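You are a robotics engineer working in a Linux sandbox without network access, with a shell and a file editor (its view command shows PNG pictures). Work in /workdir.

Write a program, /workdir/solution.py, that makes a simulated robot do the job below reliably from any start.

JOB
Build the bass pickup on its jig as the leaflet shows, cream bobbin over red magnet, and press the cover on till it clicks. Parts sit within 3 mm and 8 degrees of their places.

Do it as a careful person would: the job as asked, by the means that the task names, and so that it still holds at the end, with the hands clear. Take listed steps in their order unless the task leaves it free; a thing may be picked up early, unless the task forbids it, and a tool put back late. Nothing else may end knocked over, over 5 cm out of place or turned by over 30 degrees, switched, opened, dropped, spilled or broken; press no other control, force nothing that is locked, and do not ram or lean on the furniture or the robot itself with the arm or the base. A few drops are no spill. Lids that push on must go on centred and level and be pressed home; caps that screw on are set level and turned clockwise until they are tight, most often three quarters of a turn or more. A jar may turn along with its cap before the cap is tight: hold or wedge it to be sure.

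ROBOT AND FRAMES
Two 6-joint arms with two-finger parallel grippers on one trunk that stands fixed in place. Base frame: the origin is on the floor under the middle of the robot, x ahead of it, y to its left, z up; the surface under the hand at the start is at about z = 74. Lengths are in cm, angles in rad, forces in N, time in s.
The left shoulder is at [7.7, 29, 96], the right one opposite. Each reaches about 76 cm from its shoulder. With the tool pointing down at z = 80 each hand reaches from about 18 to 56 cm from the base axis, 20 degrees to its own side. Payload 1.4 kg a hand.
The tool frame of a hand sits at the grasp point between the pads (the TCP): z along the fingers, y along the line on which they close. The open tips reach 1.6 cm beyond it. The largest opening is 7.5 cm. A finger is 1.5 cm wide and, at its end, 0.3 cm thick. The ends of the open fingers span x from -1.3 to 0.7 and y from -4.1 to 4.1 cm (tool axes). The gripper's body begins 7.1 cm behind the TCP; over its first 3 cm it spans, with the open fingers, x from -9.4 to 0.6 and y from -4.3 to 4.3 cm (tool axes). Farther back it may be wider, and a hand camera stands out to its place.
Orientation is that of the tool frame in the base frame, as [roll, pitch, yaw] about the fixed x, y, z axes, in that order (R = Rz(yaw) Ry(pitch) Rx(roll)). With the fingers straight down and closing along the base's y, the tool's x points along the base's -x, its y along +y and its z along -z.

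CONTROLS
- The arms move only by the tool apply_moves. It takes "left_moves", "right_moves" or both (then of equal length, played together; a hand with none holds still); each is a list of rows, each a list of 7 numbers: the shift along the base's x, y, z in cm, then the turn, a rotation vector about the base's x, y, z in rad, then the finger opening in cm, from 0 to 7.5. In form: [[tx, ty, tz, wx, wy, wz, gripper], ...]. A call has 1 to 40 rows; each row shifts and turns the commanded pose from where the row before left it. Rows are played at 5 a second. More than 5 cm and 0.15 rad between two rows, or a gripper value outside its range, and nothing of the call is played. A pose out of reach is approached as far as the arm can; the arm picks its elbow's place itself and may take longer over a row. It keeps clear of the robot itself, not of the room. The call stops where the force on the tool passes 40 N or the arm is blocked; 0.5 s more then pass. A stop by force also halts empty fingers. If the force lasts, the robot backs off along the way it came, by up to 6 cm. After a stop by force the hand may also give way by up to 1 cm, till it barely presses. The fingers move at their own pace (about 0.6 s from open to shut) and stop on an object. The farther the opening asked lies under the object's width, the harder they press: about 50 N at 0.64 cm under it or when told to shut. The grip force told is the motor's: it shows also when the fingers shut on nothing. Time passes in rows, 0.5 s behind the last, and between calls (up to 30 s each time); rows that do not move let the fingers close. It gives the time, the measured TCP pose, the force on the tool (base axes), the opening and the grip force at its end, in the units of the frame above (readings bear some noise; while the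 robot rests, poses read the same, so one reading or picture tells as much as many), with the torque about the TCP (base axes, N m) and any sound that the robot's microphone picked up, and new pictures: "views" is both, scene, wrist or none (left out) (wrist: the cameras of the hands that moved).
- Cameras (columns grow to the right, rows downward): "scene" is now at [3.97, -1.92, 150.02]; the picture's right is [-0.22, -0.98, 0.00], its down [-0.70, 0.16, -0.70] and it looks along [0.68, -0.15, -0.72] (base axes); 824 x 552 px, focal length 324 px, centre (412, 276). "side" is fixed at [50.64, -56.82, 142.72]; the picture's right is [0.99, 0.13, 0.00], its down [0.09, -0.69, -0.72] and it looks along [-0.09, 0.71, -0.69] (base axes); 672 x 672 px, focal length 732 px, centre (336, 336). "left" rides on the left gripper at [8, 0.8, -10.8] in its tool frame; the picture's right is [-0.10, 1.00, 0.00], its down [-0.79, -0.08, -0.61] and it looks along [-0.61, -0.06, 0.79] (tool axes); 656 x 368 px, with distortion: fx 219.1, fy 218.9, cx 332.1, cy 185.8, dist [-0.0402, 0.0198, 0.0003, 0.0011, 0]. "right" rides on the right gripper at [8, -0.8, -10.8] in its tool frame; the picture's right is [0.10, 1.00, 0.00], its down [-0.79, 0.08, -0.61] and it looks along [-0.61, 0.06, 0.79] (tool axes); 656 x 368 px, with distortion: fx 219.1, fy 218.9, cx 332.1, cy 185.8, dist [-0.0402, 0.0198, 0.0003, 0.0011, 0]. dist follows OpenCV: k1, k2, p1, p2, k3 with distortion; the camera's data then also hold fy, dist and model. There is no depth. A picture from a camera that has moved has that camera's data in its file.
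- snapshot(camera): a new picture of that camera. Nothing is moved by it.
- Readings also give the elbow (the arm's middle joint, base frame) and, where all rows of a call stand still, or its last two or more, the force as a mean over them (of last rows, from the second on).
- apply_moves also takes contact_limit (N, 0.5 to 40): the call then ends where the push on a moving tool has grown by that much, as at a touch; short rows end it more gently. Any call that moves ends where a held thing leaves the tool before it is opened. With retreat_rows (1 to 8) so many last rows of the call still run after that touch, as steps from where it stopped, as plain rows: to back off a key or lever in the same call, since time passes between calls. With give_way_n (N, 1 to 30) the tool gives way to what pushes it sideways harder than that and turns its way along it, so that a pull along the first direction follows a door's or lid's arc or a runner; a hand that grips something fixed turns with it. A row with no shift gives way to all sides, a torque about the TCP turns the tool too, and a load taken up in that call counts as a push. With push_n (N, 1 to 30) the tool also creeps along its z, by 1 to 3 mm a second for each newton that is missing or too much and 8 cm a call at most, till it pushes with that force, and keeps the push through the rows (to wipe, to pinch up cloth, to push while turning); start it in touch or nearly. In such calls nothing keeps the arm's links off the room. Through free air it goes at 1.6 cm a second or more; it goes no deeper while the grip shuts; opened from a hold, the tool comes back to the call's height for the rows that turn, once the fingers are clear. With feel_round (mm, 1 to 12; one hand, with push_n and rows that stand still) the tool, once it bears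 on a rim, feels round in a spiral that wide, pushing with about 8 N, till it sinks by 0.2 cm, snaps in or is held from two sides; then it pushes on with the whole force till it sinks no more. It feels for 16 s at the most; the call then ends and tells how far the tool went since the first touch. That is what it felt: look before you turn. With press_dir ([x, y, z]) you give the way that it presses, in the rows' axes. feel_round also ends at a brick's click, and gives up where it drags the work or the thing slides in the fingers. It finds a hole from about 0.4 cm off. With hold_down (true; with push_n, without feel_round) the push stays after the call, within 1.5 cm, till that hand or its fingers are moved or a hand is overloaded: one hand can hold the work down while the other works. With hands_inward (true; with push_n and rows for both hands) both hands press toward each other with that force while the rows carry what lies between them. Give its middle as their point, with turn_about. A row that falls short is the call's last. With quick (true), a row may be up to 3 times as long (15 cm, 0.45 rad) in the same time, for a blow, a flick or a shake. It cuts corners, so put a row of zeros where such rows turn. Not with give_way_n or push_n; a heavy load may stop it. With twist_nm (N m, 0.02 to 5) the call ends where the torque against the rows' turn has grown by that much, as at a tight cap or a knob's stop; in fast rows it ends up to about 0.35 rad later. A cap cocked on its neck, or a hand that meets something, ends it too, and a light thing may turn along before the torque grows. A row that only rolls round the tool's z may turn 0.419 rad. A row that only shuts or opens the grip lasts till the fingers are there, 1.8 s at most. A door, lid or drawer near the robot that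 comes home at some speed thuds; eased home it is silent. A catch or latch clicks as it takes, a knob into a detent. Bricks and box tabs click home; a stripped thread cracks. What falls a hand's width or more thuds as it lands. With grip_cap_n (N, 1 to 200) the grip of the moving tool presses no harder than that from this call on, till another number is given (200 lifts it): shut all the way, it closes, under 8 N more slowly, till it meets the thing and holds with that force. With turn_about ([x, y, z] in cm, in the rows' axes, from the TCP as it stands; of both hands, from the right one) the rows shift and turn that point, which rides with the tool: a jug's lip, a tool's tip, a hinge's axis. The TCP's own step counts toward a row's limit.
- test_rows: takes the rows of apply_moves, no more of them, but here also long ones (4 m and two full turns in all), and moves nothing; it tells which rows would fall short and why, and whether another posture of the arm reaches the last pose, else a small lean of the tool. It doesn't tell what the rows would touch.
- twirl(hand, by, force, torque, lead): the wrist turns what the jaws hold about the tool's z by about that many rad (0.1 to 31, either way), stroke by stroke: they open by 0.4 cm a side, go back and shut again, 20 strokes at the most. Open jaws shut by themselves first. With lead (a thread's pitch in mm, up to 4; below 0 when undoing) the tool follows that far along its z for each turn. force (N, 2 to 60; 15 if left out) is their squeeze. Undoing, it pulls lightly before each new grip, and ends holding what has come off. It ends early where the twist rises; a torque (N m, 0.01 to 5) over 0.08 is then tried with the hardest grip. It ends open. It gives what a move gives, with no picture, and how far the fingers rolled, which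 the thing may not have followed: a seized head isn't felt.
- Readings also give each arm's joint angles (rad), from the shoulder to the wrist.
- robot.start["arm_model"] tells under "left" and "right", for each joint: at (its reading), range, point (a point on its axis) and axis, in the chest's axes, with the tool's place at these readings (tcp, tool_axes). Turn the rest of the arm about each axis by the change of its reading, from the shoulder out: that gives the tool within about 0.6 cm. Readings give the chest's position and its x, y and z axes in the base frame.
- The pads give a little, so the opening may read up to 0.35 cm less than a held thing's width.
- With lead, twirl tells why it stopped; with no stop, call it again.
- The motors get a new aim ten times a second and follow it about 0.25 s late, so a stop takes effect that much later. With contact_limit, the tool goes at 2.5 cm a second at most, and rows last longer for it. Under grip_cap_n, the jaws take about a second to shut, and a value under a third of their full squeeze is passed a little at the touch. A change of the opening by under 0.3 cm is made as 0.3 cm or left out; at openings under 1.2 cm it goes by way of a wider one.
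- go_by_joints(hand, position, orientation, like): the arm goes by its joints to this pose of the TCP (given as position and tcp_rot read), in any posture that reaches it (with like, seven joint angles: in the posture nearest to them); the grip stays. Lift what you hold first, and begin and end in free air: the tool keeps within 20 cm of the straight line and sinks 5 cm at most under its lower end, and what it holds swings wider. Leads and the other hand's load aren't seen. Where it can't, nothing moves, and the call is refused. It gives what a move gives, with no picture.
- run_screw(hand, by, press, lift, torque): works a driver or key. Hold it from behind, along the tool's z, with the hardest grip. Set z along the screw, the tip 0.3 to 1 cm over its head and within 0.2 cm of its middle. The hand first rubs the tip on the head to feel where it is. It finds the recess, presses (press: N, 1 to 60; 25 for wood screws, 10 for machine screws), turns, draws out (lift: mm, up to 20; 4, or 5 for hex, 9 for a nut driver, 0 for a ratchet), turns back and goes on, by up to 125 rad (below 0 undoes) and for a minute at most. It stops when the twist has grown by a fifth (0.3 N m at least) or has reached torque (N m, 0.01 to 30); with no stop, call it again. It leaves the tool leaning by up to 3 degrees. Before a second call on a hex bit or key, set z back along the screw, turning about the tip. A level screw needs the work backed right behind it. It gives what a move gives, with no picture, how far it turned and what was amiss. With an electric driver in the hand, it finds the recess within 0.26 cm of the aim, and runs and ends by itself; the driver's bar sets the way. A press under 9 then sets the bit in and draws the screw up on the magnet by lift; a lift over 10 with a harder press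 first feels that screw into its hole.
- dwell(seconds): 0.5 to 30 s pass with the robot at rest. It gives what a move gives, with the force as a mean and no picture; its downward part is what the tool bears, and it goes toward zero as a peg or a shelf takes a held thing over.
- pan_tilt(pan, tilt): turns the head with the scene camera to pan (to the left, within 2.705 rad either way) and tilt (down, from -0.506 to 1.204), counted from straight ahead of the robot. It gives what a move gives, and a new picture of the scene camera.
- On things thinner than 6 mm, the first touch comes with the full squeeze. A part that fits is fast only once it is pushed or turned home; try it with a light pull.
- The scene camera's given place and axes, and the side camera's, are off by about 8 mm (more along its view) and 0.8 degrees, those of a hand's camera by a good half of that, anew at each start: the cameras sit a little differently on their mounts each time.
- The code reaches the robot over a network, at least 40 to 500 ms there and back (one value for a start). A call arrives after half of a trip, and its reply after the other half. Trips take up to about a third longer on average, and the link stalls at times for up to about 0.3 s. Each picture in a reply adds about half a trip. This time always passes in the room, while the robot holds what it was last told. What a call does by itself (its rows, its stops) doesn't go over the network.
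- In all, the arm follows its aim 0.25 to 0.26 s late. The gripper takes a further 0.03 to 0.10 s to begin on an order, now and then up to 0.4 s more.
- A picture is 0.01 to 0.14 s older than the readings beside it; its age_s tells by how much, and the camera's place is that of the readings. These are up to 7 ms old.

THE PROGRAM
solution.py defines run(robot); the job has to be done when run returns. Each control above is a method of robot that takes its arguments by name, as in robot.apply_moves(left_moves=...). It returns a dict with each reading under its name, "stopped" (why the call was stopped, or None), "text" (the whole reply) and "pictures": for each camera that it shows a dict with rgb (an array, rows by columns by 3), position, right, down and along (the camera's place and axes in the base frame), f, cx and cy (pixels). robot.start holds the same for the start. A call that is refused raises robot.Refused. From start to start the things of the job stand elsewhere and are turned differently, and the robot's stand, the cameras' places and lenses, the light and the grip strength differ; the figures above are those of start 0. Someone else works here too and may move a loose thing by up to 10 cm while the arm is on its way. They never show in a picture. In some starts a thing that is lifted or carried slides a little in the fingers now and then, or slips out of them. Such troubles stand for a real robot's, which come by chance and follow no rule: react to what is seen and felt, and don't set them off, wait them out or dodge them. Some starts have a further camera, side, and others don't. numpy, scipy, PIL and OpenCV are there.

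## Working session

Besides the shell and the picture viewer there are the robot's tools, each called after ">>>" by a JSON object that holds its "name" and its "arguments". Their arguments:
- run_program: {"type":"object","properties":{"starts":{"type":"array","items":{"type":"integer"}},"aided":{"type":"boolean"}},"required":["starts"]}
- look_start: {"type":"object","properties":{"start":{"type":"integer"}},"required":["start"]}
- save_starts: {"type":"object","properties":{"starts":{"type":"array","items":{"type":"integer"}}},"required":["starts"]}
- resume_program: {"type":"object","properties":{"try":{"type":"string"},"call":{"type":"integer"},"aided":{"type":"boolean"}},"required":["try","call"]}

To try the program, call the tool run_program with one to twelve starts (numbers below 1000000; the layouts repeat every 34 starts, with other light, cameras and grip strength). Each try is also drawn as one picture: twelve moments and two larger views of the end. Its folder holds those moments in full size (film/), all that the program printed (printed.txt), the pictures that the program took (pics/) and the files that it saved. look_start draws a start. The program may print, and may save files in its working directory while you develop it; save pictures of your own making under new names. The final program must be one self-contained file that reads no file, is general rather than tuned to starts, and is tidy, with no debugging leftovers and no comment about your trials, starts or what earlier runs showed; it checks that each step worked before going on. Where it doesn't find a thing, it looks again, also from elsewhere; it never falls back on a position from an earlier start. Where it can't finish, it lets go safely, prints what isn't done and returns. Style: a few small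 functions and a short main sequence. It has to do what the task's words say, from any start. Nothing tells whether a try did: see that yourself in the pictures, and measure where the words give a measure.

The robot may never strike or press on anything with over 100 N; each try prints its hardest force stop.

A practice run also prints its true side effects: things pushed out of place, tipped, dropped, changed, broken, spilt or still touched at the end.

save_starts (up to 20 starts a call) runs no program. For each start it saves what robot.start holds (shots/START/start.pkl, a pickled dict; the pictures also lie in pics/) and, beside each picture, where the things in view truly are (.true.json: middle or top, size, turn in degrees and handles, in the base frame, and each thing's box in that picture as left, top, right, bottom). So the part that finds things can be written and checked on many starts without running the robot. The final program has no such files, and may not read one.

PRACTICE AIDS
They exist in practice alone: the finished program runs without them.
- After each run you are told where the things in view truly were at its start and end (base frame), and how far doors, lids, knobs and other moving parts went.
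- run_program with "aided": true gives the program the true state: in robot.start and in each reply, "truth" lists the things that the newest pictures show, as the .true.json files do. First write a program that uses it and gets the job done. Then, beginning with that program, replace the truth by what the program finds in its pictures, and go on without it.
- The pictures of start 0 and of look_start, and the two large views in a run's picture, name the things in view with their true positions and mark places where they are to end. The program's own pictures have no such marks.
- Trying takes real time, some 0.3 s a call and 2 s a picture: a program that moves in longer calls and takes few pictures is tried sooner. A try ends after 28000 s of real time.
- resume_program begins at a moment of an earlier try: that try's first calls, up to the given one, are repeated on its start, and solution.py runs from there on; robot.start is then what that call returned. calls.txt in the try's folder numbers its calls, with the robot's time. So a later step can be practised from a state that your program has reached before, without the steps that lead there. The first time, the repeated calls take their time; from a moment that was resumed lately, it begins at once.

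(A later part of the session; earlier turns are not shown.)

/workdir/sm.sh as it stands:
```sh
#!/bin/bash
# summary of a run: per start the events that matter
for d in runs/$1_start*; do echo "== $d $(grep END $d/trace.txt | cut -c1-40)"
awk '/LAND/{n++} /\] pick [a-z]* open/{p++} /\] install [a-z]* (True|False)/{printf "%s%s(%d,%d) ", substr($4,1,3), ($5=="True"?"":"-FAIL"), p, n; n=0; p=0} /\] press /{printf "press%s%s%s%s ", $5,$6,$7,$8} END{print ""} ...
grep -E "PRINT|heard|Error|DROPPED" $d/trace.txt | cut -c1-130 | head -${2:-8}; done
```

>>> {"name": "run_program", "arguments": {"starts": [112,113,114,115,116,117,118,119,120,121,122,123], "aided": true}}

```text
start 112: the program ran to its end; ended at 1000 s after 394 calls; force stops 0; side effects: none; picture: runs/034_start112/film.png
truly, at the start (base frame, cm): brass base plate middle [44.0, 14.2, 76.0], turned -90.0 degrees; red bar magnet middle [49.6, 16.2, 74.3], turned -88.0 degrees; cream bobbin middle [39.9, 0.6, 74.6], turned -104.0 degrees; blue bar magnet middle [56.8, 18.2, 74.3], turned -99.0 degrees; black bobbin middle [43.9, -12.7, 74.6], turned -98.0 degrees; pole piece middle [48.6, -14.1, 75.5], turned -90.0 degrees; pole piece middle [48.6, -17.9, 75.5], turned -90.0 degrees; pole piece middle [52.2, -14.1, 75.5], turned -90.0 degrees; pole piece middle [52.2, -17.9, 75.5], turned -90.0 degrees; pole piece middle [55.8, -14.1, 75.5], turned -90.0 degrees; pole piece middle [55.8, -17.9, 75.5], turned -90.0 degrees; pole piece middle [59.4, -14.1, 75.5], turned -90.0 degrees; pole piece middle [59.4, -17.9, 75.5], turned -90.0 degrees; bass pickup cover middle [62.1, 8.1, 75.0], turned -86.0 degrees; thumb nut middle [42.1, 27.9, 89.7], turned -90.0 degrees; flannel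 middle [35.5, -53.4, 76.0], its own corners [[32.0, -41.4, 74.2], [35.3, -52.5, 74.1], [46.6, -61.9, 75.8], [30.9, -51.8, 74.2]], 24% lying open
truly, at the end (base frame, cm): brass base plate middle [53.5, -1.0, 76.8], turned -90.0 degrees; red bar magnet middle [52.4, -1.1, 76.5], turned 91.0 degrees; cream bobbin middle [52.4, -1.0, 77.4], turned -90.0 degrees; blue bar magnet middle [54.6, -1.1, 76.5], turned 91.0 degrees; black bobbin middle [54.6, -1.0, 77.4], turned -90.0 degrees; pole piece middle [54.6, 0.0, 77.7], turned -91.0 degrees; pole piece middle [54.6, 1.9, 77.7], turned -89.0 degrees; pole piece middle [54.6, -3.9, 77.7], turned -90.0 degrees; pole piece middle [54.6, -2.0, 77.7], turned -89.0 degrees; pole piece middle [52.4, 0.0, 77.7], turned -90.0 degrees; pole piece middle [52.4, 1.9, 77.7], turned -90.0 degrees; pole piece middle [52.4, -3.9, 77.7], turned -90.0 degrees; pole piece middle [52.4, -2.0, 77.7], turned -91.0 degrees; bass pickup cover middle [53.5, -1.0, 77.3], turned -90.0 degrees; thumb nut middle [42.1, 27.9, 89.7], turned -90.0 degrees; valve cage middle [42.1, 38.0, 86.0], turned -90.0 degrees
truly, parts that move: amplifier tone knob turns from -135 (shut) to 135 (open) degrees: -135 at the start, -135 to -135 on the way, -135 at the end
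The pickup is built and its cover has clicked.

start 113: the program ran to its end; ended at 1038 s after 412 calls; force stops 0; side effects: none; picture: runs/034_start113/film.png
truly, at the start (base frame, cm): brass base plate middle [44.0, 14.2, 76.0], turned -90.0 degrees; red bar magnet middle [49.4, 12.1, 74.3], turned -96.0 degrees; cream bobbin middle [40.7, 1.9, 74.6], turned -89.0 degrees; blue bar magnet middle [56.6, 18.9, 74.3], turned -81.0 degrees; black bobbin middle [38.0, -10.1, 74.6], turned -112.0 degrees; pole piece middle [48.6, -14.1, 75.5], turned -90.0 degrees; pole piece middle [48.6, -17.9, 75.5], turned -90.0 degrees; pole piece middle [52.2, -14.1, 75.5], turned -90.0 degrees; pole piece middle [52.2, -17.9, 75.5], turned -90.0 degrees; pole piece middle [55.8, -14.1, 75.5], turned -90.0 degrees; pole piece middle [55.8, -17.9, 75.5], turned -90.0 degrees; pole piece middle [59.4, -14.1, 75.5], turned -90.0 degrees; pole piece middle [59.4, -17.9, 75.5], turned -90.0 degrees; bass pickup cover middle [63.5, 4.4, 75.0], turned -79.0 degrees; thumb nut middle [42.1, 27.9, 89.7], turned -90.0 degrees; flannel middle [35.5, -53.4, 76.0], its own corners [[32.0, -41.4, 74.2], [35.3, -52.5, 74.1], [46.6, -61.9, 75.8], [30.9, -51.8, 74.2]], 24% lying open
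truly, at the end (base frame, cm): brass base plate middle [53.5, -1.0, 76.8], turned -90.0 degrees; red bar magnet middle [52.4, -1.0, 76.5], turned -90.0 degrees; cream bobbin middle [52.4, -1.0, 77.4], turned -90.0 degrees; blue bar magnet middle [54.6, -1.0, 76.5], turned -90.0 degrees; black bobbin middle [54.5, -1.0, 77.4], turned -90.0 degrees; pole piece middle [54.6, -0.1, 77.7], turned -90.0 degrees; pole piece middle [54.6, 1.9, 77.7], turned -91.0 degrees; pole piece middle [54.5, -4.0, 77.7], turned -90.0 degrees; pole piece middle [54.5, -2.0, 77.7], turned -90.0 degrees; pole piece middle [52.4, -0.1, 77.7], turned -90.0 degrees; pole piece middle [52.4, 1.9, 77.7], turned -90.0 degrees; pole piece middle [52.3, -4.0, 77.7], turned -90.0 degrees; pole piece middle [52.3, -2.0, 77.7], turned -90.0 degrees; bass pickup cover middle [53.5, -1.0, 77.3], turned -90.0 degrees; thumb nut middle [42.1, 27.9, 89.7], turned -90.0 degrees; valve cage middle [42.1, 38.0, 86.0], turned -90.0 degrees
truly, parts that move: amplifier tone knob turns from -135 (shut) to 135 (open) degrees: -135 at the start, -135 to -135 on the way, -135 at the end
The pickup is built and its cover has clicked.

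start 114: the program ran to its end; ended at 1004 s after 389 calls; force stops 0; side effects: none; picture: runs/034_start114/film.png
truly, at the start (base frame, cm): brass base plate middle [44.0, 14.2, 76.0], turned -90.0 degrees; red bar magnet middle [51.5, 14.1, 75.2], turned -86.0 degrees; cream bobbin middle [43.6, 0.1, 74.6], turned -69.0 degrees; blue bar magnet middle [55.7, 14.3, 75.2], turned -93.0 degrees; black bobbin middle [40.3, -15.2, 74.6], turned -116.0 degrees; pole piece middle [48.6, -14.1, 75.5], turned -90.0 degrees; pole piece middle [48.6, -17.9, 75.5], turned -90.0 degrees; pole piece middle [52.2, -14.1, 75.5], turned -90.0 degrees; pole piece middle [52.2, -17.9, 75.5], turned -90.0 degrees; pole piece middle [55.8, -14.1, 75.5], turned -90.0 degrees; pole piece middle [55.8, -17.9, 75.5], turned -90.0 degrees; pole piece middle [59.4, -14.1, 75.5], turned -90.0 degrees; pole piece middle [59.4, -17.9, 75.5], turned -90.0 degrees; bass pickup cover middle [61.2, 15.0, 75.0], turned -86.0 degrees; thumb nut middle [42.1, 27.9, 89.7], turned -90.0 degrees; flannel middle [35.5, -53.4, 76.0], its own corners [[31.9, -41.4, 74.2], [35.3, -52.5, 74.1], [46.6, -61.9, 75.8], [30.9, -51.9, 74.2]], 24% lying open
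truly, at the end (base frame, cm): brass base plate middle [53.5, -1.0, 76.8], turned -90.0 degrees; red bar magnet middle [52.3, -1.1, 76.5], turned -90.0 degrees; cream bobbin middle [52.4, -1.0, 77.4], turned -90.0 degrees; blue bar magnet middle [54.6, -1.1, 76.5], turned -90.0 degrees; black bobbin middle [54.5, -1.0, 77.4], turned -90.0 degrees; pole piece middle [54.6, 0.0, 77.7], turned -90.0 degrees; pole piece middle [54.5, 1.9, 77.7], turned -90.0 degrees; pole piece middle [54.6, -3.9, 77.7], turned -91.0 degrees; pole piece middle [54.6, -2.0, 77.7], turned -90.0 degrees; pole piece middle [52.4, 0.0, 77.7], turned -93.0 degrees; pole piece middle [52.3, 1.9, 77.7], turned -90.0 degrees; pole piece middle [52.4, -3.9, 77.7], turned -91.0 degrees; pole piece middle [52.4, -2.0, 77.7], turned -90.0 degrees; bass pickup cover middle [53.5, -1.0, 77.3], turned -90.0 degrees; thumb nut middle [42.1, 27.9, 89.7], turned -90.0 degrees; valve cage middle [42.1, 38.0, 86.0], turned -90.0 degrees
truly, parts that move: amplifier tone knob turns from -135 (shut) to 135 (open) degrees: -135 at the start, -135 to -135 on the way, -135 at the end
The pickup is built and its cover has clicked.

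start 115: the program ran to its end; ended at 1320 s after 493 calls; force stops 0; side effects: none; picture: runs/034_start115/film.png
truly, at the start (base frame, cm): brass base plate middle [44.0, 14.2, 76.0], turned -90.0 degrees; red bar magnet middle [48.9, 11.9, 74.3], turned -92.0 degrees; cream bobbin middle [42.3, 0.6, 74.6], turned -91.0 degrees; blue bar magnet middle [56.8, 16.7, 74.3], turned -83.0 degrees; black bobbin middle [36.5, 2.0, 74.6], turned -68.0 degrees; pole piece middle [48.6, -14.1, 75.5], turned -90.0 degrees; pole piece middle [48.6, -17.9, 75.5], turned -90.0 degrees; pole piece middle [52.2, -14.1, 75.5], turned -90.0 degrees; pole piece middle [52.2, -17.9, 75.5], turned -90.0 degrees; pole piece middle [55.8, -14.1, 75.5], turned -90.0 degrees; pole piece middle [55.8, -17.9, 75.5], turned -90.0 degrees; pole piece middle [59.4, -14.1, 75.5], turned -90.0 degrees; pole piece middle [59.4, -17.9, 75.5], turned -87.0 degrees; bass pickup cover middle [62.5, 14.9, 75.0], turned -95.0 degrees; thumb nut middle [42.1, 27.9, 89.7], turned -90.0 degrees; flannel middle [35.5, -53.4, 76.0], its own corners [[32.0, -41.4, 74.2], [35.3, -52.5, 74.1], [46.6, -61.9, 75.8], [30.9, -51.8, 74.2]], 24% lying open
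truly, at the end (base frame, cm): brass base plate middle [53.5, -1.0, 76.8], turned -90.0 degrees; red bar magnet middle [52.4, -0.9, 76.5], turned -90.0 degrees; cream bobbin middle [52.4, -1.0, 77.4], turned -90.0 degrees; blue bar magnet middle [54.7, -1.0, 76.5], turned -90.0 degrees; black bobbin middle [54.6, -1.0, 77.4], turned -90.0 degrees; pole piece middle [54.7, -0.1, 77.7], turned -94.0 degrees; pole piece middle [54.7, 1.9, 77.7], turned -98.0 degrees; pole piece middle [54.6, -4.0, 77.7], turned -90.0 degrees; pole piece middle [54.6, -2.0, 77.7], turned -90.0 degrees; pole piece middle [52.4, 0.0, 77.7], turned -91.0 degrees; pole piece middle [52.4, 1.9, 77.7], turned -90.0 degrees; pole piece middle [52.4, -3.9, 77.7], turned -90.0 degrees; pole piece middle [52.4, -2.0, 77.7], turned -86.0 degrees; bass pickup cover middle [53.5, -1.0, 77.3], turned -90.0 degrees; thumb nut middle [42.1, 27.9, 89.7], turned -90.0 degrees; valve cage middle [42.1, 38.0, 86.0], turned -90.0 degrees
truly, parts that move: amplifier tone knob turns from -135 (shut) to 135 (open) degrees: -135 at the start, -135 to -135 on the way, -135 at the end
red magnet: the hand does not get where it should; trying again
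red magnet: the hand does not get where it should; trying again
blue magnet: the hand does not get where it should; trying again
blue magnet: the hand does not get where it should; trying again
The pickup is built and its cover has clicked.

start 116: the program ran to its end; ended at 1071 s after 428 calls; force stops 0; side effects: none; picture: runs/034_start116/film.png
truly, at the start (base frame, cm): brass base plate middle [44.0, 14.2, 76.0], turned -90.0 degrees; red bar magnet middle [51.2, 14.2, 75.2], turned -89.0 degrees; cream bobbin middle [41.7, 2.2, 74.6], turned -97.0 degrees; blue bar magnet middle [55.5, 14.4, 75.2], turned -89.0 degrees; black bobbin middle [40.2, -13.0, 74.6], turned -75.0 degrees; pole piece middle [48.6, -14.1, 75.5], turned -90.0 degrees; pole piece middle [48.6, -17.9, 75.5], turned -90.0 degrees; pole piece middle [52.2, -14.1, 75.5], turned -90.0 degrees; pole piece middle [52.2, -17.9, 75.5], turned -90.0 degrees; pole piece middle [55.8, -14.1, 75.5], turned -90.0 degrees; pole piece middle [55.8, -17.9, 75.5], turned -90.0 degrees; pole piece middle [59.4, -14.1, 75.5], turned -90.0 degrees; pole piece middle [59.4, -17.9, 75.5], turned -84.0 degrees; bass pickup cover middle [65.9, 6.6, 75.0], turned -68.0 degrees; thumb nut middle [42.1, 27.9, 89.7], turned -90.0 degrees; rectifier valve middle [42.1, 32.0, 82.6], turned -90.0 degrees
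truly, at the end (base frame, cm): brass base plate middle [53.5, -1.0, 76.8], turned -90.0 degrees; red bar magnet middle [52.4, -1.0, 76.5], turned 90.0 degrees; cream bobbin middle [52.4, -1.1, 77.4], turned -90.0 degrees; blue bar magnet middle [54.6, -0.9, 76.5], turned -90.0 degrees; black bobbin middle [54.6, -1.0, 77.4], turned -90.0 degrees; pole piece middle [54.6, -0.1, 77.7], turned -90.0 degrees; pole piece middle [54.6, 1.9, 77.7], turned -90.0 degrees; pole piece middle [54.6, -4.0, 77.7], turned -91.0 degrees; pole piece middle [54.6, -2.0, 77.7], turned -92.0 degrees; pole piece middle [52.4, -0.1, 77.7], turned -90.0 degrees; pole piece middle [52.3, 1.9, 77.7], turned -89.0 degrees; pole piece middle [52.4, -4.0, 77.7], turned -89.0 degrees; pole piece middle [52.4, -2.0, 77.7], turned -82.0 degrees; bass pickup cover middle [53.5, -1.0, 77.3], turned -89.0 degrees; thumb nut middle [42.1, 27.9, 89.7], turned -90.0 degrees; valve cage middle [42.1, 38.0, 86.0], turned -90.0 degrees
truly, parts that move: amplifier tone knob turns from -135 (shut) to 135 (open) degrees: -135 at the start, -135 to -135 on the way, -135 at the end
The pickup is built and its cover has clicked.

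start 117: the program ran to its end; ended at 1021 s after 417 calls; force stops 0; side effects: none; picture: runs/034_start117/film.png
truly, at the start (base frame, cm): brass base plate middle [44.0, 14.2, 76.0], turned -90.0 degrees; red bar magnet middle [50.4, 18.0, 75.0], turned -98.0 degrees; cream bobbin middle [45.3, 1.1, 74.6], turned -95.0 degrees; blue bar magnet middle [55.1, 14.2, 75.2], turned -90.0 degrees; black bobbin middle [35.0, 1.4, 74.6], turned -58.0 degrees; pole piece middle [48.6, -14.1, 75.5], turned -90.0 degrees; pole piece middle [48.6, -17.9, 75.5], turned -90.0 degrees; pole piece middle [52.2, -14.1, 75.5], turned -90.0 degrees; pole piece middle [52.2, -17.9, 75.5], turned -90.0 degrees; pole piece middle [55.8, -14.1, 75.5], turned -90.0 degrees; pole piece middle [55.8, -17.9, 75.5], turned -90.0 degrees; pole piece middle [59.4, -14.1, 75.5], turned -90.0 degrees; pole piece middle [59.4, -17.9, 75.5], turned -90.0 degrees; bass pickup cover middle [64.5, 5.4, 75.0], turned -76.0 degrees; flannel middle [35.5, -53.4, 76.0], its own corners [[31.9, -41.4, 74.2], [35.3, -52.5, 74.1], [46.6, -61.9, 75.8], [30.9, -51.9, 74.2]], 24% lying open; thumb nut middle [42.1, 27.9, 89.7], turned -90.0 degrees
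truly, at the end (base frame, cm): brass base plate middle [53.5, -1.0, 76.8], turned -90.0 degrees; red bar magnet middle [52.4, -1.1, 76.5], turned 90.0 degrees; cream bobbin middle [52.3, -1.0, 77.4], turned -90.0 degrees; blue bar magnet middle [54.6, -1.1, 76.5], turned -90.0 degrees; black bobbin middle [54.5, -1.0, 77.4], turned -90.0 degrees; pole piece middle [54.5, -0.1, 77.7], turned -90.0 degrees; pole piece middle [54.5, 1.9, 77.7], turned -95.0 degrees; pole piece middle [54.5, -4.0, 77.7], turned -90.0 degrees; pole piece middle [54.5, -2.0, 77.7], turned -91.0 degrees; pole piece middle [52.3, -0.1, 77.7], turned -91.0 degrees; pole piece middle [52.3, 1.9, 77.7], turned -90.0 degrees; pole piece middle [52.3, -4.0, 77.7], turned -91.0 degrees; pole piece middle [52.3, -2.0, 77.7], turned -92.0 degrees; bass pickup cover middle [53.5, -1.0, 77.3], turned -90.0 degrees; thumb nut middle [42.1, 27.9, 89.7], turned -90.0 degrees; valve cage middle [42.1, 38.0, 86.0], turned -90.0 degrees
truly, parts that move: amplifier tone knob turns from -135 (shut) to 135 (open) degrees: -135 at the start, -135 to -135 on the way, -135 at the end
The pickup is built and its cover has clicked.

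start 118: the program ran to its end; ended at 1065 s after 437 calls; force stops 0; side effects: none; picture: runs/034_start118/film.png
truly, at the start (base frame, cm): brass base plate middle [44.0, 14.2, 76.0], turned -90.0 degrees; red bar magnet middle [50.9, 14.2, 75.2], turned -90.0 degrees; cream bobbin middle [43.4, 2.0, 74.6], turned -68.0 degrees; blue bar magnet middle [55.8, 15.2, 75.1], turned -74.0 degrees; black bobbin middle [39.9, -10.0, 74.6], turned -69.0 degrees; pole piece middle [48.6, -14.1, 75.5], turned -95.0 degrees; pole piece middle [48.6, -17.9, 75.5], turned -90.0 degrees; pole piece middle [52.2, -14.1, 75.5], turned -90.0 degrees; pole piece middle [52.2, -17.9, 75.5], turned -90.0 degrees; pole piece middle [55.8, -14.1, 75.5], turned -90.0 degrees; pole piece middle [55.8, -17.9, 75.5], turned -90.0 degrees; pole piece middle [59.4, -14.1, 75.5], turned -90.0 degrees; pole piece middle [59.4, -17.9, 75.5], turned -90.0 degrees; bass pickup cover middle [61.6, 12.7, 75.0], turned -89.0 degrees; thumb nut middle [42.1, 27.9, 89.7], turned -90.0 degrees; flannel middle [35.5, -53.4, 76.0], its own corners [[32.0, -41.4, 74.2], [35.3, -52.5, 74.1], [46.6, -61.9, 75.8], [30.9, -51.8, 74.2]], 24% lying open
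truly, at the end (base frame, cm): brass base plate middle [53.5, -1.0, 76.8], turned -90.0 degrees; red bar magnet middle [52.3, -1.1, 76.5], turned 90.0 degrees; cream bobbin middle [52.3, -1.0, 77.4], turned -90.0 degrees; blue bar magnet middle [54.6, -1.0, 76.5], turned -90.0 degrees; black bobbin middle [54.5, -1.0, 77.4], turned -90.0 degrees; pole piece middle [54.6, 0.0, 77.7], turned -95.0 degrees; pole piece middle [54.5, 1.9, 77.7], turned -91.0 degrees; pole piece middle [54.5, -3.9, 77.7], turned -91.0 degrees; pole piece middle [54.5, -2.0, 77.7], turned -90.0 degrees; pole piece middle [52.3, 0.0, 77.7], turned -90.0 degrees; pole piece middle [52.3, 1.9, 77.7], turned -90.0 degrees; pole piece middle [52.3, -4.0, 77.7], turned -86.0 degrees; pole piece middle [52.3, -2.0, 77.7], turned -90.0 degrees; bass pickup cover middle [53.5, -1.0, 77.3], turned -90.0 degrees; thumb nut middle [42.1, 27.9, 89.7], turned -90.0 degrees; valve cage middle [42.1, 38.0, 86.0], turned -90.0 degrees
truly, parts that move: amplifier tone knob turns from -135 (shut) to 135 (open) degrees: -135 at the start, -135 to -135 on the way, -135 at the end
red magnet: it is not where it was seen; trying again
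pole: stopped in row 3 (right hand): the held thing left the tool; the commanded pose is now the measured one; trying again
The pickup is built and its cover has clicked.

start 119: the program ran to its end; ended at 1073 s after 407 calls; force stops 0; side effects: none; picture: runs/034_start119/film.png
truly, at the start (base frame, cm): brass base plate middle [44.0, 14.2, 76.0], turned -90.0 degrees; red bar magnet middle [49.2, 13.5, 74.3], turned -85.0 degrees; cream bobbin middle [39.3, 1.5, 74.6], turned -109.0 degrees; blue bar magnet middle [54.4, 13.7, 75.2], turned -94.0 degrees; black bobbin middle [43.4, -11.1, 74.6], turned -71.0 degrees; pole piece middle [48.6, -14.1, 75.5], turned -90.0 degrees; pole piece middle [48.6, -17.9, 75.5], turned -90.0 degrees; pole piece middle [52.2, -14.1, 75.5], turned -90.0 degrees; pole piece middle [52.2, -17.9, 75.5], turned -90.0 degrees; pole piece middle [55.8, -14.1, 75.5], turned -90.0 degrees; pole piece middle [55.8, -17.9, 75.5], turned -90.0 degrees; pole piece middle [59.4, -14.1, 75.5], turned -90.0 degrees; pole piece middle [59.4, -17.9, 75.5], turned -90.0 degrees; bass pickup cover middle [61.4, 19.2, 75.0], turned -85.0 degrees; thumb nut middle [42.1, 48.1, 89.7], turned -90.0 degrees; valve cage middle [42.1, 38.0, 86.0], turned -90.0 degrees
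truly, at the end (base frame, cm): brass base plate middle [53.5, -1.0, 76.8], turned -90.0 degrees; red bar magnet middle [52.4, -1.1, 76.5], turned 90.0 degrees; cream bobbin middle [52.4, -1.0, 77.4], turned -90.0 degrees; blue bar magnet middle [54.6, -1.1, 76.5], turned -90.0 degrees; black bobbin middle [54.6, -1.1, 77.4], turned -90.0 degrees; pole piece middle [54.6, -0.1, 77.7], turned -92.0 degrees; pole piece middle [54.6, 1.9, 77.7], turned -89.0 degrees; pole piece middle [54.6, -4.0, 77.7], turned -90.0 degrees; pole piece middle [54.6, -2.1, 77.7], turned -87.0 degrees; pole piece middle [52.4, -0.1, 77.7], turned -88.0 degrees; pole piece middle [52.4, 1.9, 77.7], turned -90.0 degrees; pole piece middle [52.4, -3.9, 77.7], turned -90.0 degrees; pole piece middle [52.4, -2.0, 77.7], turned -90.0 degrees; bass pickup cover middle [53.5, -1.0, 77.3], turned -90.0 degrees; thumb nut middle [42.1, 27.9, 89.7], turned -90.0 degrees; valve cage middle [42.1, 38.0, 86.0], turned -90.0 degrees
truly, parts that move: amplifier tone knob turns from -135 (shut) to 135 (open) degrees: -135 at the start, -135 to -135 on the way, -135 at the end
The pickup is built and its cover has clicked.

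start 120: the program ran to its end; ended at 1044 s after 392 calls; force stops 0; side effects: none; picture: runs/034_start120/film.png
truly, at the start (base frame, cm): brass base plate middle [44.0, 14.2, 76.0], turned -90.0 degrees; red bar magnet middle [50.2, 14.3, 75.2], turned -93.0 degrees; cream bobbin middle [38.4, 2.0, 74.6], turned -58.0 degrees; blue bar magnet middle [56.8, 15.8, 74.3], turned -90.0 degrees; black bobbin middle [41.0, -8.3, 74.6], turned -89.0 degrees; pole piece middle [48.6, -14.1, 75.5], turned -90.0 degrees; pole piece middle [48.6, -17.9, 75.5], turned -99.0 degrees; pole piece middle [52.2, -14.1, 75.5], turned -90.0 degrees; pole piece middle [52.2, -17.9, 75.5], turned -90.0 degrees; pole piece middle [55.8, -14.1, 75.5], turned -90.0 degrees; pole piece middle [55.8, -17.9, 75.5], turned -90.0 degrees; pole piece middle [59.4, -14.1, 75.5], turned -90.0 degrees; pole piece middle [59.4, -17.9, 75.5], turned -90.0 degrees; bass pickup cover middle [63.2, 12.6, 75.0], turned -76.0 degrees; thumb nut middle [42.1, 27.9, 89.7], turned -90.0 degrees; rectifier valve middle [42.1, 32.0, 82.6], turned -90.0 degrees
truly, at the end (base frame, cm): brass base plate middle [53.5, -1.0, 76.8], turned -90.0 degrees; red bar magnet middle [52.4, -1.0, 76.5], turned 90.0 degrees; cream bobbin middle [52.3, -0.9, 77.4], turned -90.0 degrees; blue bar magnet middle [54.6, -0.9, 76.5], turned -90.0 degrees; black bobbin middle [54.6, -0.9, 77.4], turned -90.0 degrees; pole piece middle [54.6, 0.0, 77.7], turned -91.0 degrees; pole piece middle [54.6, 2.0, 77.7], turned -99.0 degrees; pole piece middle [54.6, -3.9, 77.7], turned -92.0 degrees; pole piece middle [54.6, -1.9, 77.7], turned -90.0 degrees; pole piece middle [52.3, 0.0, 77.7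], turned -90.0 degrees; pole piece middle [52.3, 2.0, 77.7], turned -89.0 degrees; pole piece middle [52.4, -3.9, 77.7], turned -90.0 degrees; pole piece middle [52.3, -1.9, 77.7], turned -91.0 degrees; bass pickup cover middle [53.5, -1.0, 77.3], turned -90.0 degrees; thumb nut middle [42.1, 27.9, 89.7], turned -90.0 degrees; valve cage middle [42.1, 38.0, 86.0], turned -90.0 degrees
truly, parts that move: amplifier tone knob turns from -135 (shut) to 135 (open) degrees: -135 at the start, -135 to -135 on the way, -135 at the end
The pickup is built and its cover has clicked.

start 121: the program ran to its end; ended at 1186 s after 454 calls; force stops 0; side effects: none; picture: runs/034_start121/film.png
truly, at the start (base frame, cm): brass base plate middle [44.0, 14.2, 76.0], turned -90.0 degrees; red bar magnet middle [50.3, 14.6, 75.2], turned -100.0 degrees; cream bobbin middle [41.3, 0.9, 74.6], turned -80.0 degrees; blue bar magnet middle [54.7, 14.0, 75.2], turned -95.0 degrees; black bobbin middle [44.3, -12.0, 74.6], turned -97.0 degrees; pole piece middle [48.6, -14.1, 75.5], turned -90.0 degrees; pole piece middle [48.6, -17.9, 75.5], turned -90.0 degrees; pole piece middle [52.2, -14.1, 75.5], turned -90.0 degrees; pole piece middle [52.2, -17.9, 75.5], turned -90.0 degrees; pole piece middle [55.8, -14.1, 75.5], turned -90.0 degrees; pole piece middle [55.8, -17.9, 75.5], turned -90.0 degrees; pole piece middle [59.4, -14.1, 75.5], turned -90.0 degrees; pole piece middle [59.4, -17.9, 75.5], turned -90.0 degrees; bass pickup cover middle [64.1, 17.4, 75.0], turned -94.0 degrees; thumb nut middle [42.1, 48.1, 89.7], turned -90.0 degrees; valve cage middle [42.1, 38.0, 86.0], turned -90.0 degrees
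truly, at the end (base frame, cm): brass base plate middle [53.5, -1.0, 76.8], turned -90.0 degrees; red bar magnet middle [52.4, -1.1, 76.5], turned 90.0 degrees; cream bobbin middle [52.4, -1.0, 77.4], turned -90.0 degrees; blue bar magnet middle [54.6, -0.9, 76.5], turned -90.0 degrees; black bobbin middle [54.6, -1.0, 77.4], turned -90.0 degrees; pole piece middle [54.5, -0.1, 77.7], turned -90.0 degrees; pole piece middle [54.5, 1.9, 77.7], turned -92.0 degrees; pole piece middle [54.6, -4.0, 77.7], turned -90.0 degrees; pole piece middle [54.6, -2.0, 77.7], turned -90.0 degrees; pole piece middle [52.4, 0.0, 77.7], turned -91.0 degrees; pole piece middle [52.4, 1.9, 77.7], turned -92.0 degrees; pole piece middle [52.4, -3.9, 77.7], turned -91.0 degrees; pole piece middle [52.4, -2.0, 77.7], turned -90.0 degrees; bass pickup cover middle [53.5, -1.0, 77.3], turned -90.0 degrees; thumb nut middle [42.1, 27.9, 89.7], turned -90.0 degrees; valve cage middle [42.1, 38.0, 86.0], turned -90.0 degrees
truly, parts that move: amplifier tone knob turns from -135 (shut) to 135 (open) degrees: -135 at the start, -135 to -135 on the way, -135 at the end
The pickup is built and its cover has clicked.

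start 122: the program ran to its end; ended at 1339 s after 455 calls; force stops 0; side effects: none; picture: runs/034_start122/film.png
truly, at the start (base frame, cm): brass base plate middle [44.0, 14.2, 76.0], turned -90.0 degrees; red bar magnet middle [48.4, 14.1, 74.3], turned -93.0 degrees; cream bobbin middle [41.6, -0.4, 74.6], turned -71.0 degrees; blue bar magnet middle [55.0, 14.5, 75.2], turned -88.0 degrees; black bobbin middle [41.9, -17.1, 74.6], turned -58.0 degrees; pole piece middle [48.6, -14.1, 75.5], turned -90.0 degrees; pole piece middle [48.6, -17.9, 75.5], turned -90.0 degrees; pole piece middle [52.2, -14.1, 75.5], turned -90.0 degrees; pole piece middle [52.2, -17.9, 75.5], turned -90.0 degrees; pole piece middle [55.8, -14.1, 75.5], turned -90.0 degrees; pole piece middle [55.8, -17.9, 75.5], turned -90.0 degrees; pole piece middle [59.4, -14.1, 75.5], turned -90.0 degrees; pole piece middle [59.4, -17.9, 75.5], turned -90.0 degrees; bass pickup cover middle [61.3, 19.2, 75.0], turned -83.0 degrees; thumb nut middle [42.1, 27.9, 89.7], turned -90.0 degrees; rectifier valve middle [42.1, 32.0, 82.6], turned -90.0 degrees
truly, at the end (base frame, cm): brass base plate middle [53.5, -1.0, 76.8], turned -90.0 degrees; red bar magnet middle [52.4, -1.1, 76.5], turned 90.0 degrees; cream bobbin middle [52.4, -1.0, 77.4], turned -90.0 degrees; blue bar magnet middle [54.6, -1.0, 76.5], turned -90.0 degrees; black bobbin middle [54.5, -1.0, 77.4], turned 90.0 degrees; pole piece middle [54.6, -0.1, 77.7], turned -91.0 degrees; pole piece middle [54.6, 1.9, 77.7], turned -92.0 degrees; pole piece middle [54.6, -4.0, 77.7], turned -92.0 degrees; pole piece middle [54.6, -2.0, 77.7], turned -91.0 degrees; pole piece middle [52.4, -0.1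, 77.7], turned -90.0 degrees; pole piece middle [52.4, 1.9, 77.7], turned -90.0 degrees; pole piece middle [52.4, -4.0, 77.7], turned -90.0 degrees; pole piece middle [52.4, -2.0, 77.7], turned -92.0 degrees; bass pickup cover middle [53.5, -1.0, 77.3], turned -90.0 degrees; thumb nut middle [42.1, 27.9, 89.7], turned -90.0 degrees; valve cage middle [42.1, 38.0, 86.0], turned -90.0 degrees
truly, parts that move: amplifier tone knob turns from -135 (shut) to 135 (open) degrees: -135 at the start, -135 to -135 on the way, -135 at the end
cover: it is not in the hand; trying again
The pickup is built and its cover has clicked.

start 123: the program ran to its end; ended at 1948 s after 682 calls; force stops 0; side effects: none; picture: runs/034_start123/film.png
truly, at the start (base frame, cm): brass base plate middle [44.0, 14.2, 76.0], turned -90.0 degrees; red bar magnet middle [49.3, 14.5, 74.3], turned -90.0 degrees; cream bobbin middle [44.5, 1.3, 74.6], turned -77.0 degrees; blue bar magnet middle [55.1, 14.2, 75.2], turned -90.0 degrees; black bobbin middle [34.5, -3.7, 74.6], turned -107.0 degrees; pole piece middle [48.6, -14.1, 75.5], turned -90.0 degrees; pole piece middle [48.6, -17.9, 75.5], turned -90.0 degrees; pole piece middle [52.2, -14.1, 75.5], turned -90.0 degrees; pole piece middle [52.2, -17.9, 75.5], turned -90.0 degrees; pole piece middle [55.8, -14.1, 75.5], turned -90.0 degrees; pole piece middle [55.8, -17.9, 75.5], turned -90.0 degrees; pole piece middle [59.4, -14.1, 75.5], turned -81.0 degrees; pole piece middle [59.4, -17.9, 75.5], turned -90.0 degrees; bass pickup cover middle [61.8, 17.6, 75.0], turned -91.0 degrees; thumb nut middle [42.1, 27.9, 89.7], turned -90.0 degrees; rectifier valve middle [42.1, 32.0, 82.6], turned -90.0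 degrees
truly, at the end (base frame, cm): brass base plate middle [53.5, -1.0, 76.8], turned -90.0 degrees; red bar magnet middle [52.4, -1.1, 76.5], turned 90.0 degrees; cream bobbin middle [52.4, -1.0, 77.4], turned -90.0 degrees; blue bar magnet middle [54.6, -1.0, 76.5], turned -90.0 degrees; black bobbin middle [54.5, -1.0, 77.4], turned -90.0 degrees; pole piece middle [54.6, 0.0, 77.7], turned -91.0 degrees; pole piece middle [54.6, 1.9, 77.7], turned -90.0 degrees; pole piece middle [54.6, -3.9, 77.7], turned -89.0 degrees; pole piece middle [54.6, -2.0, 77.7], turned -90.0 degrees; pole piece middle [52.4, -0.1, 77.7], turned -90.0 degrees; pole piece middle [52.4, 1.9, 77.7], turned -91.0 degrees; pole piece middle [52.3, -4.0, 77.7], turned -80.0 degrees; pole piece middle [52.4, -2.0, 77.7], turned -90.0 degrees; bass pickup cover middle [53.5, -1.0, 77.3], turned -90.0 degrees; thumb nut middle [42.1, 27.9, 89.7], turned -90.0 degrees; valve cage middle [42.1, 38.0, 86.0], turned -90.0 degrees
truly, parts that move: amplifier tone knob turns from -135 (shut) to 135 (open) degrees: -135 at the start, -135 to -135 on the way, -135 at the end
cream bobbin: the hand does not get where it should; trying again
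The pickup is built and its cover has clicked.
```

```bash
cd /workdir; ./sm.sh 034 0 | grep -v "^==" | cut -c1-220; echo; grep -B3 -A1 "does not get" runs/034_start115/trace.txt | grep -v PRINT | cut -c1-170; echo; grep -B7 -A6 "pick MISHAP" runs/034_start122/trace.txt | cut -c1-170
```

```text
pla(1,1) red(2,1) blu(2,1) cre(1,1) bla(1,1) pol(1,1) pol(1,1) pol(1,2) pol(1,1) pol(1,1) pol(1,1) pol(1,1) pol(1,1) cov(1,1) press(True,('l',20.5,10.3)) 
pla(1,1) red(3,1) blu(2,1) cre(1,1) bla(1,1) pol(1,1) pol(1,1) pol(1,1) pol(1,1) pol(1,1) pol(1,1) pol(1,1) pol(1,2) cov(1,1) press(True,('l',22.2,11.4)) 
pla(1,1) red(2,1) blu(2,1) cre(1,1) bla(1,1) pol(1,1) pol(1,2) pol(1,1) pol(1,1) pol(1,1) pol(1,1) pol(1,1) pol(1,1) cov(1,1) press(True,('l',20.9,10.7)) 
pla(1,1) red(2,1) blu(2,1) cre(1,1) bla(1,1) pol(1,1) pol(1,5) pol(1,1) pol(1,1) pol(1,1) pol(1,1) pol(1,1) pol(1,1) cov(1,1) press(True,('l',19.4,10.9)) 
pla(1,2) red(2,1) blu(2,2) cre(1,2) bla(1,1) pol(1,1) pol(1,2) pol(1,1) pol(1,1) pol(1,1) pol(1,1) pol(1,1) pol(1,1) cov(2,1) press(True,('r',20.9,10.0)) 
pla(1,1) red(3,2) blu(2,1) cre(1,1) bla(1,1) pol(1,1) pol(1,2) pol(1,1) pol(1,1) pol(1,1) pol(1,1) pol(1,1) pol(1,1) cov(1,1) press(True,('l',22.7,11.3)) 
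pla(1,1) red(2,1) blu(2,1) cre(1,1) bla(1,1) pol(1,1) pol(1,1) pol(1,1) pol(1,2) pol(1,1) pol(1,1) pol(1,2) pol(1,1) cov(1,1) press(True,('l',18.9,11.0)) 
pla(1,1) red(2,1) blu(3,2) cre(1,1) bla(1,3) pol(1,1) pol(1,1) pol(1,2) pol(1,1) pol(1,1) pol(1,1) pol(1,1) pol(1,1) cov(1,1) press(True,('l',18.0,9.8)) 
pla(1,1) red(2,1) blu(2,1) cre(1,1) bla(1,1) pol(1,1) pol(1,1) pol(1,1) pol(1,2) pol(1,1) pol(1,1) pol(1,1) pol(1,1) cov(1,3) press(True,('l',20.6,11.0)) 
pla(1,1) red(2,1) blu(2,4) cre(1,1) bla(1,1) pol(1,1) pol(1,3) pol(1,1) pol(1,2) pol(1,1) pol(1,1) pol(1,3) pol(1,2) cov(1,3) press(True,('l',20.8,11.1)) 
pla(1,1) red(3,1) blu(2,1) cre(1,1) bla(1,2) pol(1,1) pol(1,2) pol(1,1) pol(1,1) pol(1,2) pol(1,1) pol(1,3) pol(1,1) cov(1,1) press(True,('l',18.7,9.9)) 
pla(1,1) red(2,1) blu(2,2) cre(5,13) bla(1,1) pol(1,1) pol(1,5) pol(1,1) pol(1,1) pol(1,1) pol(1,1) pol(1,1) pol(1,1) cov(1,1) press(True,('l',20.9,10.8)) 

[41 119s] plan red left False tilt 20 yaw -92 at [ 0.    0.   -0.12] q [ 21.  48.  87.  33.  69. -66.]
[42 124s]   l red 0.64#0 [0.81/220 dh 0.28] d 0.06/0.3 at[48.64 12.88 74.25] 88 0
[44 128s]   l red 0.69#0 [0.83/156 dh 0.04] d 0.04/0.3 at[48.61 12.88 74.25] 87 0
[50 147s] pick MISHAP the hand does not get where it should
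[55 159s]   l rest 0.07#0 [0.76/311 dh 0.15] d 0.00/0.0 at[72.2  -6.8  74.15] 102 0
--
[55 159s] plan red right False tilt 40 yaw 88 at [ 0.    0.   -0.12] q [ 38.  72.  46.  35.  59. -44.]
[58 172s]   r red 0.69#0 [0.69/56 dh 0.24] d 0.08/0.2 at[48.61 12.97 74.29] 88 0
[61 179s]   r red 0.67#0 [0.60/97 dh 0.28] d 0.05/0.3 at[48.65 12.96 74.33] 88 0
[67 198s] pick MISHAP the hand does not get where it should
[74 217s]   l rest 0.07#0 [0.78/310 dh 0.16] d 0.00/0.0 at[72.2  -6.8  74.15] 102 0
--
[126 358s] plan blue left False tilt 30 yaw -83 at [ 0.    0.   -0.12] q [  9.  58.  68.  39.  60. -68.]
[127 362s]   l blue 0.74#0 [0.83/193 dh 0.50] d 0.07/0.6 at[56.57 17.73 74.24] 96 0
[129 367s]   l blue 0.78#0 [0.82/138 dh 0.07] d 0.04/0.2 at[56.55 17.69 74.24] 96 0
[135 385s] pick MISHAP the hand does not get where it should
[140 398s]   l rest 0.13#0 [0.79/236 dh 0.19] d 0.00/0.0 at[72.2  -6.8  74.15] 102 0
--
[140 398s] plan blue left False tilt 30 yaw -83 at [ 0.    0.   -0.12] q [  9.  58.  67.  39.  59. -68.]
[141 402s]   l blue 0.73#0 [0.81/149 dh 0.48] d 0.07/0.7 at[56.55 17.72 74.25] 96 0
[146 416s]   l blue 0.77#0 [0.79/138 dh 0.06] d 0.02/0.3 at[56.53 17.71 74.24] 96 0
[152 435s] pick MISHAP the hand does not get where it should
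[157 447s]   l rest 0.22#0 [0.81/224 dh 0.21] d 0.00/0.0 at[72.2  -6.8  74.15] 102 0

[397 1182s]   release [-0.01 -0.09 -0.06] [ 0.1  -0.05  2.74] sag [-3. -3.  5.  4. -8. -8.]
[404 1199s]   r pole 0.52#0 [0.65/641 dh 0.03] d 0.22/0.7 OFF[-0.03 -0.01 -0.04  0.29 -0.68 -0.  ]
[404 1199s] install pole True
[408 1213s]   l cover 0.55#4(0.58) [0.52/139 dh 0.32] d 0.54/1.0 at[61.92 18.3  74.81] 97 0
[408 1213s] plan cover left True tilt 43 yaw 28 at [0.   0.   0.65] q [ 17.  56.  76.  15. 118.  34.]
[409 1216s]   l cover 0.63#0 [0.00/0 0.00/0 dh 0.00] d 0.14/0.2 at[62.05 18.24 74.82] 97 0
[411 1221s]   l cover 0.58#0 [0.00/0 0.00/0 dh 0.00] d 0.28/0.5 at[62.1  18.52 74.82] 98 0
[416 1236s] pick MISHAP it is not in the hand
[416 1236s] PRINT cover: it is not in the hand; trying again
[419 1244s]   l cover 0.56#4(0.59) [0.49/215 dh 0.19] d 0.66/1.5 at[62.31 18.27 74.75] -83 0
[419 1244s] plan cover left True tilt 43 yaw 28 at [0.   0.   0.65] q [ 17.  57.  74.  16. 119.  35.]
[420 1247s]   l cover 0.64#0 [0.00/0 0.00/0 dh 0.00] d 0.24/0.2 at[62.34 18.03 74.74] -83 0
[422 1252s]   l cover 0.57#0 [0.00/0 0.00/0 dh 0.00] d 0.29/0.6 at[62.42 18.3  74.73] -82 0
[425 1260s]   l cover* 0.62#0 [0.00/0 0.00/0 dh 0.00] d 0.19/1.4 
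```

```bash
cd /workdir && sed -n '/install blue True/,/install cream True/p' runs/034_start123/trace.txt | cut -c1-175 | head -70
```

```text
[124 350s] install blue True
[126 354s]   r cream 0.88#12(0.89) [0.75/325 dh 0.09] d 0.12/1.3 at[44.38  2.5  74.66] 103 0
[126 354s] plan cream right True tilt 30 yaw 103 at [0.   0.   0.18] q [ 37.  51.  80.  33.  65. -66.]
[127 359s]   r cream 0.86#0 [0.70/218 dh 0.22] d 0.12/0.1 at[44.41  2.39 74.72] 103 0
[129 363s]   r cream 0.85#0 [0.64/234 dh 0.13] d 0.02/0.1 at[44.42  2.39 74.7 ] 103 0
[132 371s] pick cream open 1.98 corner [-0.05 -0.01  0.15]
[138 390s]   LAND [0.73/240 dh 0.10] 0.11/-0.12 0.08/0.00 0.19/-0.31 0.09/0.20 from [ 0.02 -0.01  1.32] to [ 0.06  0.01  0.83  0.15 -0.07 -0.01] F3.4
[141 399s]   LAND [0.72/236 dh 0.12] 0.06/-0.23 0.05/-0.06 from [-0.07 -0.21  1.06] to [ 0.01 -0.23  0.82 -0.11 -0.16 -0.12] F2.9
[146 416s]   LAND [0.73/240 dh 0.07] 0.10/0.32 0.10/-0.04 0.14/0.03 0.03/-0.09 from [ 0.   -0.03  1.07] to [ 0.11  0.01  0.84  0.15 -0.39  0.13] F3.3
[150 428s]   LAND [0.71/237 dh 0.11] 0.04/-0.18 0.08/0.25 0.08/-0.07 from [-0.1  -0.26  1.06] to [ 0.02 -0.21  0.85  0.3  -0.04  0.19] F3.8
[153 438s]   LAND [0.73/238 dh 0.08] 0.01/0.04 0.01/-0.11 from [-0.   -0.25  1.04] to [ 0.11 -0.2   0.83  0.05 -0.24  0.09] F3.4
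[156 448s]   LAND [0.71/241 dh 0.07] 0.10/-0.14 0.01/0.17 from [-0.14  0.05  1.37] to [-0.11  0.06  0.83  0.1   0.06 -0.03] F6.5
[159 457s]   LAND [0.71/236 dh 0.10] 0.16/0.29 0.06/-0.07 from [-0.08 -0.31  1.08] to [-0.07 -0.38  0.83 -0.06 -0.19 -0.04] F5.3
[162 467s]   LAND [0.72/233 dh 0.09] 0.14/-0.20 0.03/-0.19 from [-0.14 -0.04  0.96] to [-0.16 -0.06  0.83  0.08  0.13 -0.13] F4.5
[165 477s]   LAND [0.70/238 dh 0.09] 0.14/-0.09 0.04/0.09 from [-0.1  -0.25  1.27] to [ 0.   -0.23  0.83  0.23 -0.41 -0.07] F5.9
[173 496s]   release [ 0.04 -0.05 -0.06] [0.55 0.3  3.09] sag [ -3.   5. -37.  25.  -6.  -5.]
[173 496s] put_aside cream None
[176 502s]   r cream 0.87#12(0.87) [0.75/295 dh 0.14] d 0.09/0.4 at[40.24  0.42 74.63] 90 0
[176 502s] plan cream right True tilt 30 yaw 90 at [0.   0.   0.18] q [ 38.  40. 102.  15.  69. -51.]
[177 506s]   r cream 0.87#0 [0.65/268 dh 0.15] d 0.09/0.1 at[40.26  0.35 74.67] 90 0
[179 511s]   r cream 0.85#0 [0.66/262 dh 0.10] d 0.03/0.1 at[40.28  0.33 74.65] 90 0
[186 531s] pick cream open 1.98 corner [ 0.04 -0.01  0.1 ]
[193 554s]   LAND [0.73/232 dh 0.10] 0.29/-0.31 0.07/0.18 0.18/-0.25 0.10/0.03 from [-0.15 -0.06  1.17] to [-0.2  -0.08  0.84  0.24  0.41 -0.11] F5.2
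[199 574s]   LAND [0.73/235 dh 0.10] 0.23/-0.31 0.19/-0.16 0.22/-0.24 0.14/-0.14 from [-0.09 -0.29  1.04] to [-0.06 -0.31  0.83 -0.01  0.02  0.07] F3.9
[210 610s]   LAND [0.73/228 dh 0.11] 0.27/-0.27 0.44/-0.30 0.68/-0.38 0.13/-0.31 from [-0.15 -0.33  0.82] to [-0.15 -0.33  0.82  0.15  0.27 -0.04] F5.7
[243 715s]   release [-0.   -0.02 -0.02] [0.41 0.4  3.07] sag [ -8.  13. -41.  26. -15.  -8.]
[243 715s] put_aside cream None
[246 721s]   r cream 0.85#12(0.86) [0.74/311 dh 0.15] d 0.06/0.2 at[40.35  0.32 74.62] 90 0
[246 721s] plan cream right True tilt 30 yaw 90 at [0.   0.   0.18] q [ 38.  40. 102.  15.  69. -50.]
[247 725s]   r cream 0.87#0 [0.66/263 dh 0.15] d 0.07/0.1 at[40.36  0.26 74.65] 90 0
[249 730s]   r cream 0.86#0 [0.63/260 dh 0.11] d 0.05/0.1 at[40.38  0.22 74.65] 90 0
[252 737s]   r cream* 0.76#0 [0.65/265 dh 0.09] d 0.06/0.4 
[252 737s] pick cream open 1.98 corner [ 0.02 -0.01  0.19]
[307 915s]   release [0.01 0.05 0.01] [0.25 0.39 3.01] sag [ -8.  15. -44.  30. -15.  -8.]
[307 915s] put_aside cream None
[310 921s]   r cream 0.87#12(0.87) [0.72/268 dh 0.17] d 0.06/0.3 at[40.05  0.65 74.6 ] 90 0
[310 921s] plan cream right True tilt 30 yaw 90 at [0.   0.   0.18] q [ 39.  40. 102.  14.  70. -49.]
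[311 925s]   r cream 0.88#0 [0.65/248 dh 0.12] d 0.08/0.1 at[40.07  0.58 74.63] 90 0
[313 930s]   r cream 0.86#0 [0.62/246 dh 0.12] d 0.02/0.1 at[40.08  0.56 74.63] 90 0
[320 950s] pick cream open 1.98 corner [ 0.19 -0.01  0.13]
[379 1141s]   release [-0.19 -0.1  -0.22] [-0.28  0.4   2.7 ] sag [ -8.  17. -50.  43. -15.  -8.]
[379 1141s] put_aside cream None
[382 1146s]   r cream 0.87#12(0.88) [0.73/240 dh 0.08] d 0.09/0.1 at[39.55  0.76 74.58] 90 0
[382 1146s] plan cream right True tilt 30 yaw 90 at [0.   0.   0.18] q [ 39.  39. 103.  14.  70. -49.]
[383 1151s]   r cream 0.87#0 [0.66/210 dh 0.19] d 0.06/0.1 at[39.58  0.71 74.61] 90 0
[385 1155s]   r cream 0.85#0 [0.65/212 dh 0.14] d 0.04/0.1 at[39.61  0.71 74.59] 90 0
[391 1174s] pick MISHAP the hand does not get where it should
[391 1174s] PRINT cream bobbin: the hand does not get where it should; trying again
[395 1183s]   r cream 0.88#12(0.88) [0.72/244 dh 0.13] d 0.07/0.2 at[39.46  0.75 74.57] 90 0
[395 1183s] plan cream left True tilt 35 yaw -90 at [0.   0.   0.18] q [ 36.  39. 106.   8.  60. -48.]
[398 1194s]   l cream 0.88#0 [0.73/315 dh 0.10] d 0.07/0.4 at[39.51  0.79 74.6 ] 90 0
[400 1199s]   l cream 0.86#0 [0.72/244 dh 0.27] d 0.05/0.1 at[39.56  0.79 74.59] 90 0
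[403 1206s] pick cream open 1.98 corner [-0.03  0.    0.14]
[411 1232s]   LAND [0.73/257 dh 0.07] 0.08/-0.15 0.14/0.36 0.22/-0.13 0.14/0.27 from [ 0.12 -0.01  1.42] to [-0.02  0.14  0.05  0.03  0.27 -0.04] F3.0
[414 1238s]   release [-0.02  0.   -0.29] [ 0.22 -0.2   2.47] sag [ -1.   1. -14.   5.  -2.  -1.]
[417 1244s]   l cream 0.82#6(0.82) [0.76/348 dh 0.21] d 0.19/0.2 OFF[ 0.01  0.02  0.01 -0.06 -0.01 -0.05]
[417 1244s] install cream True
```

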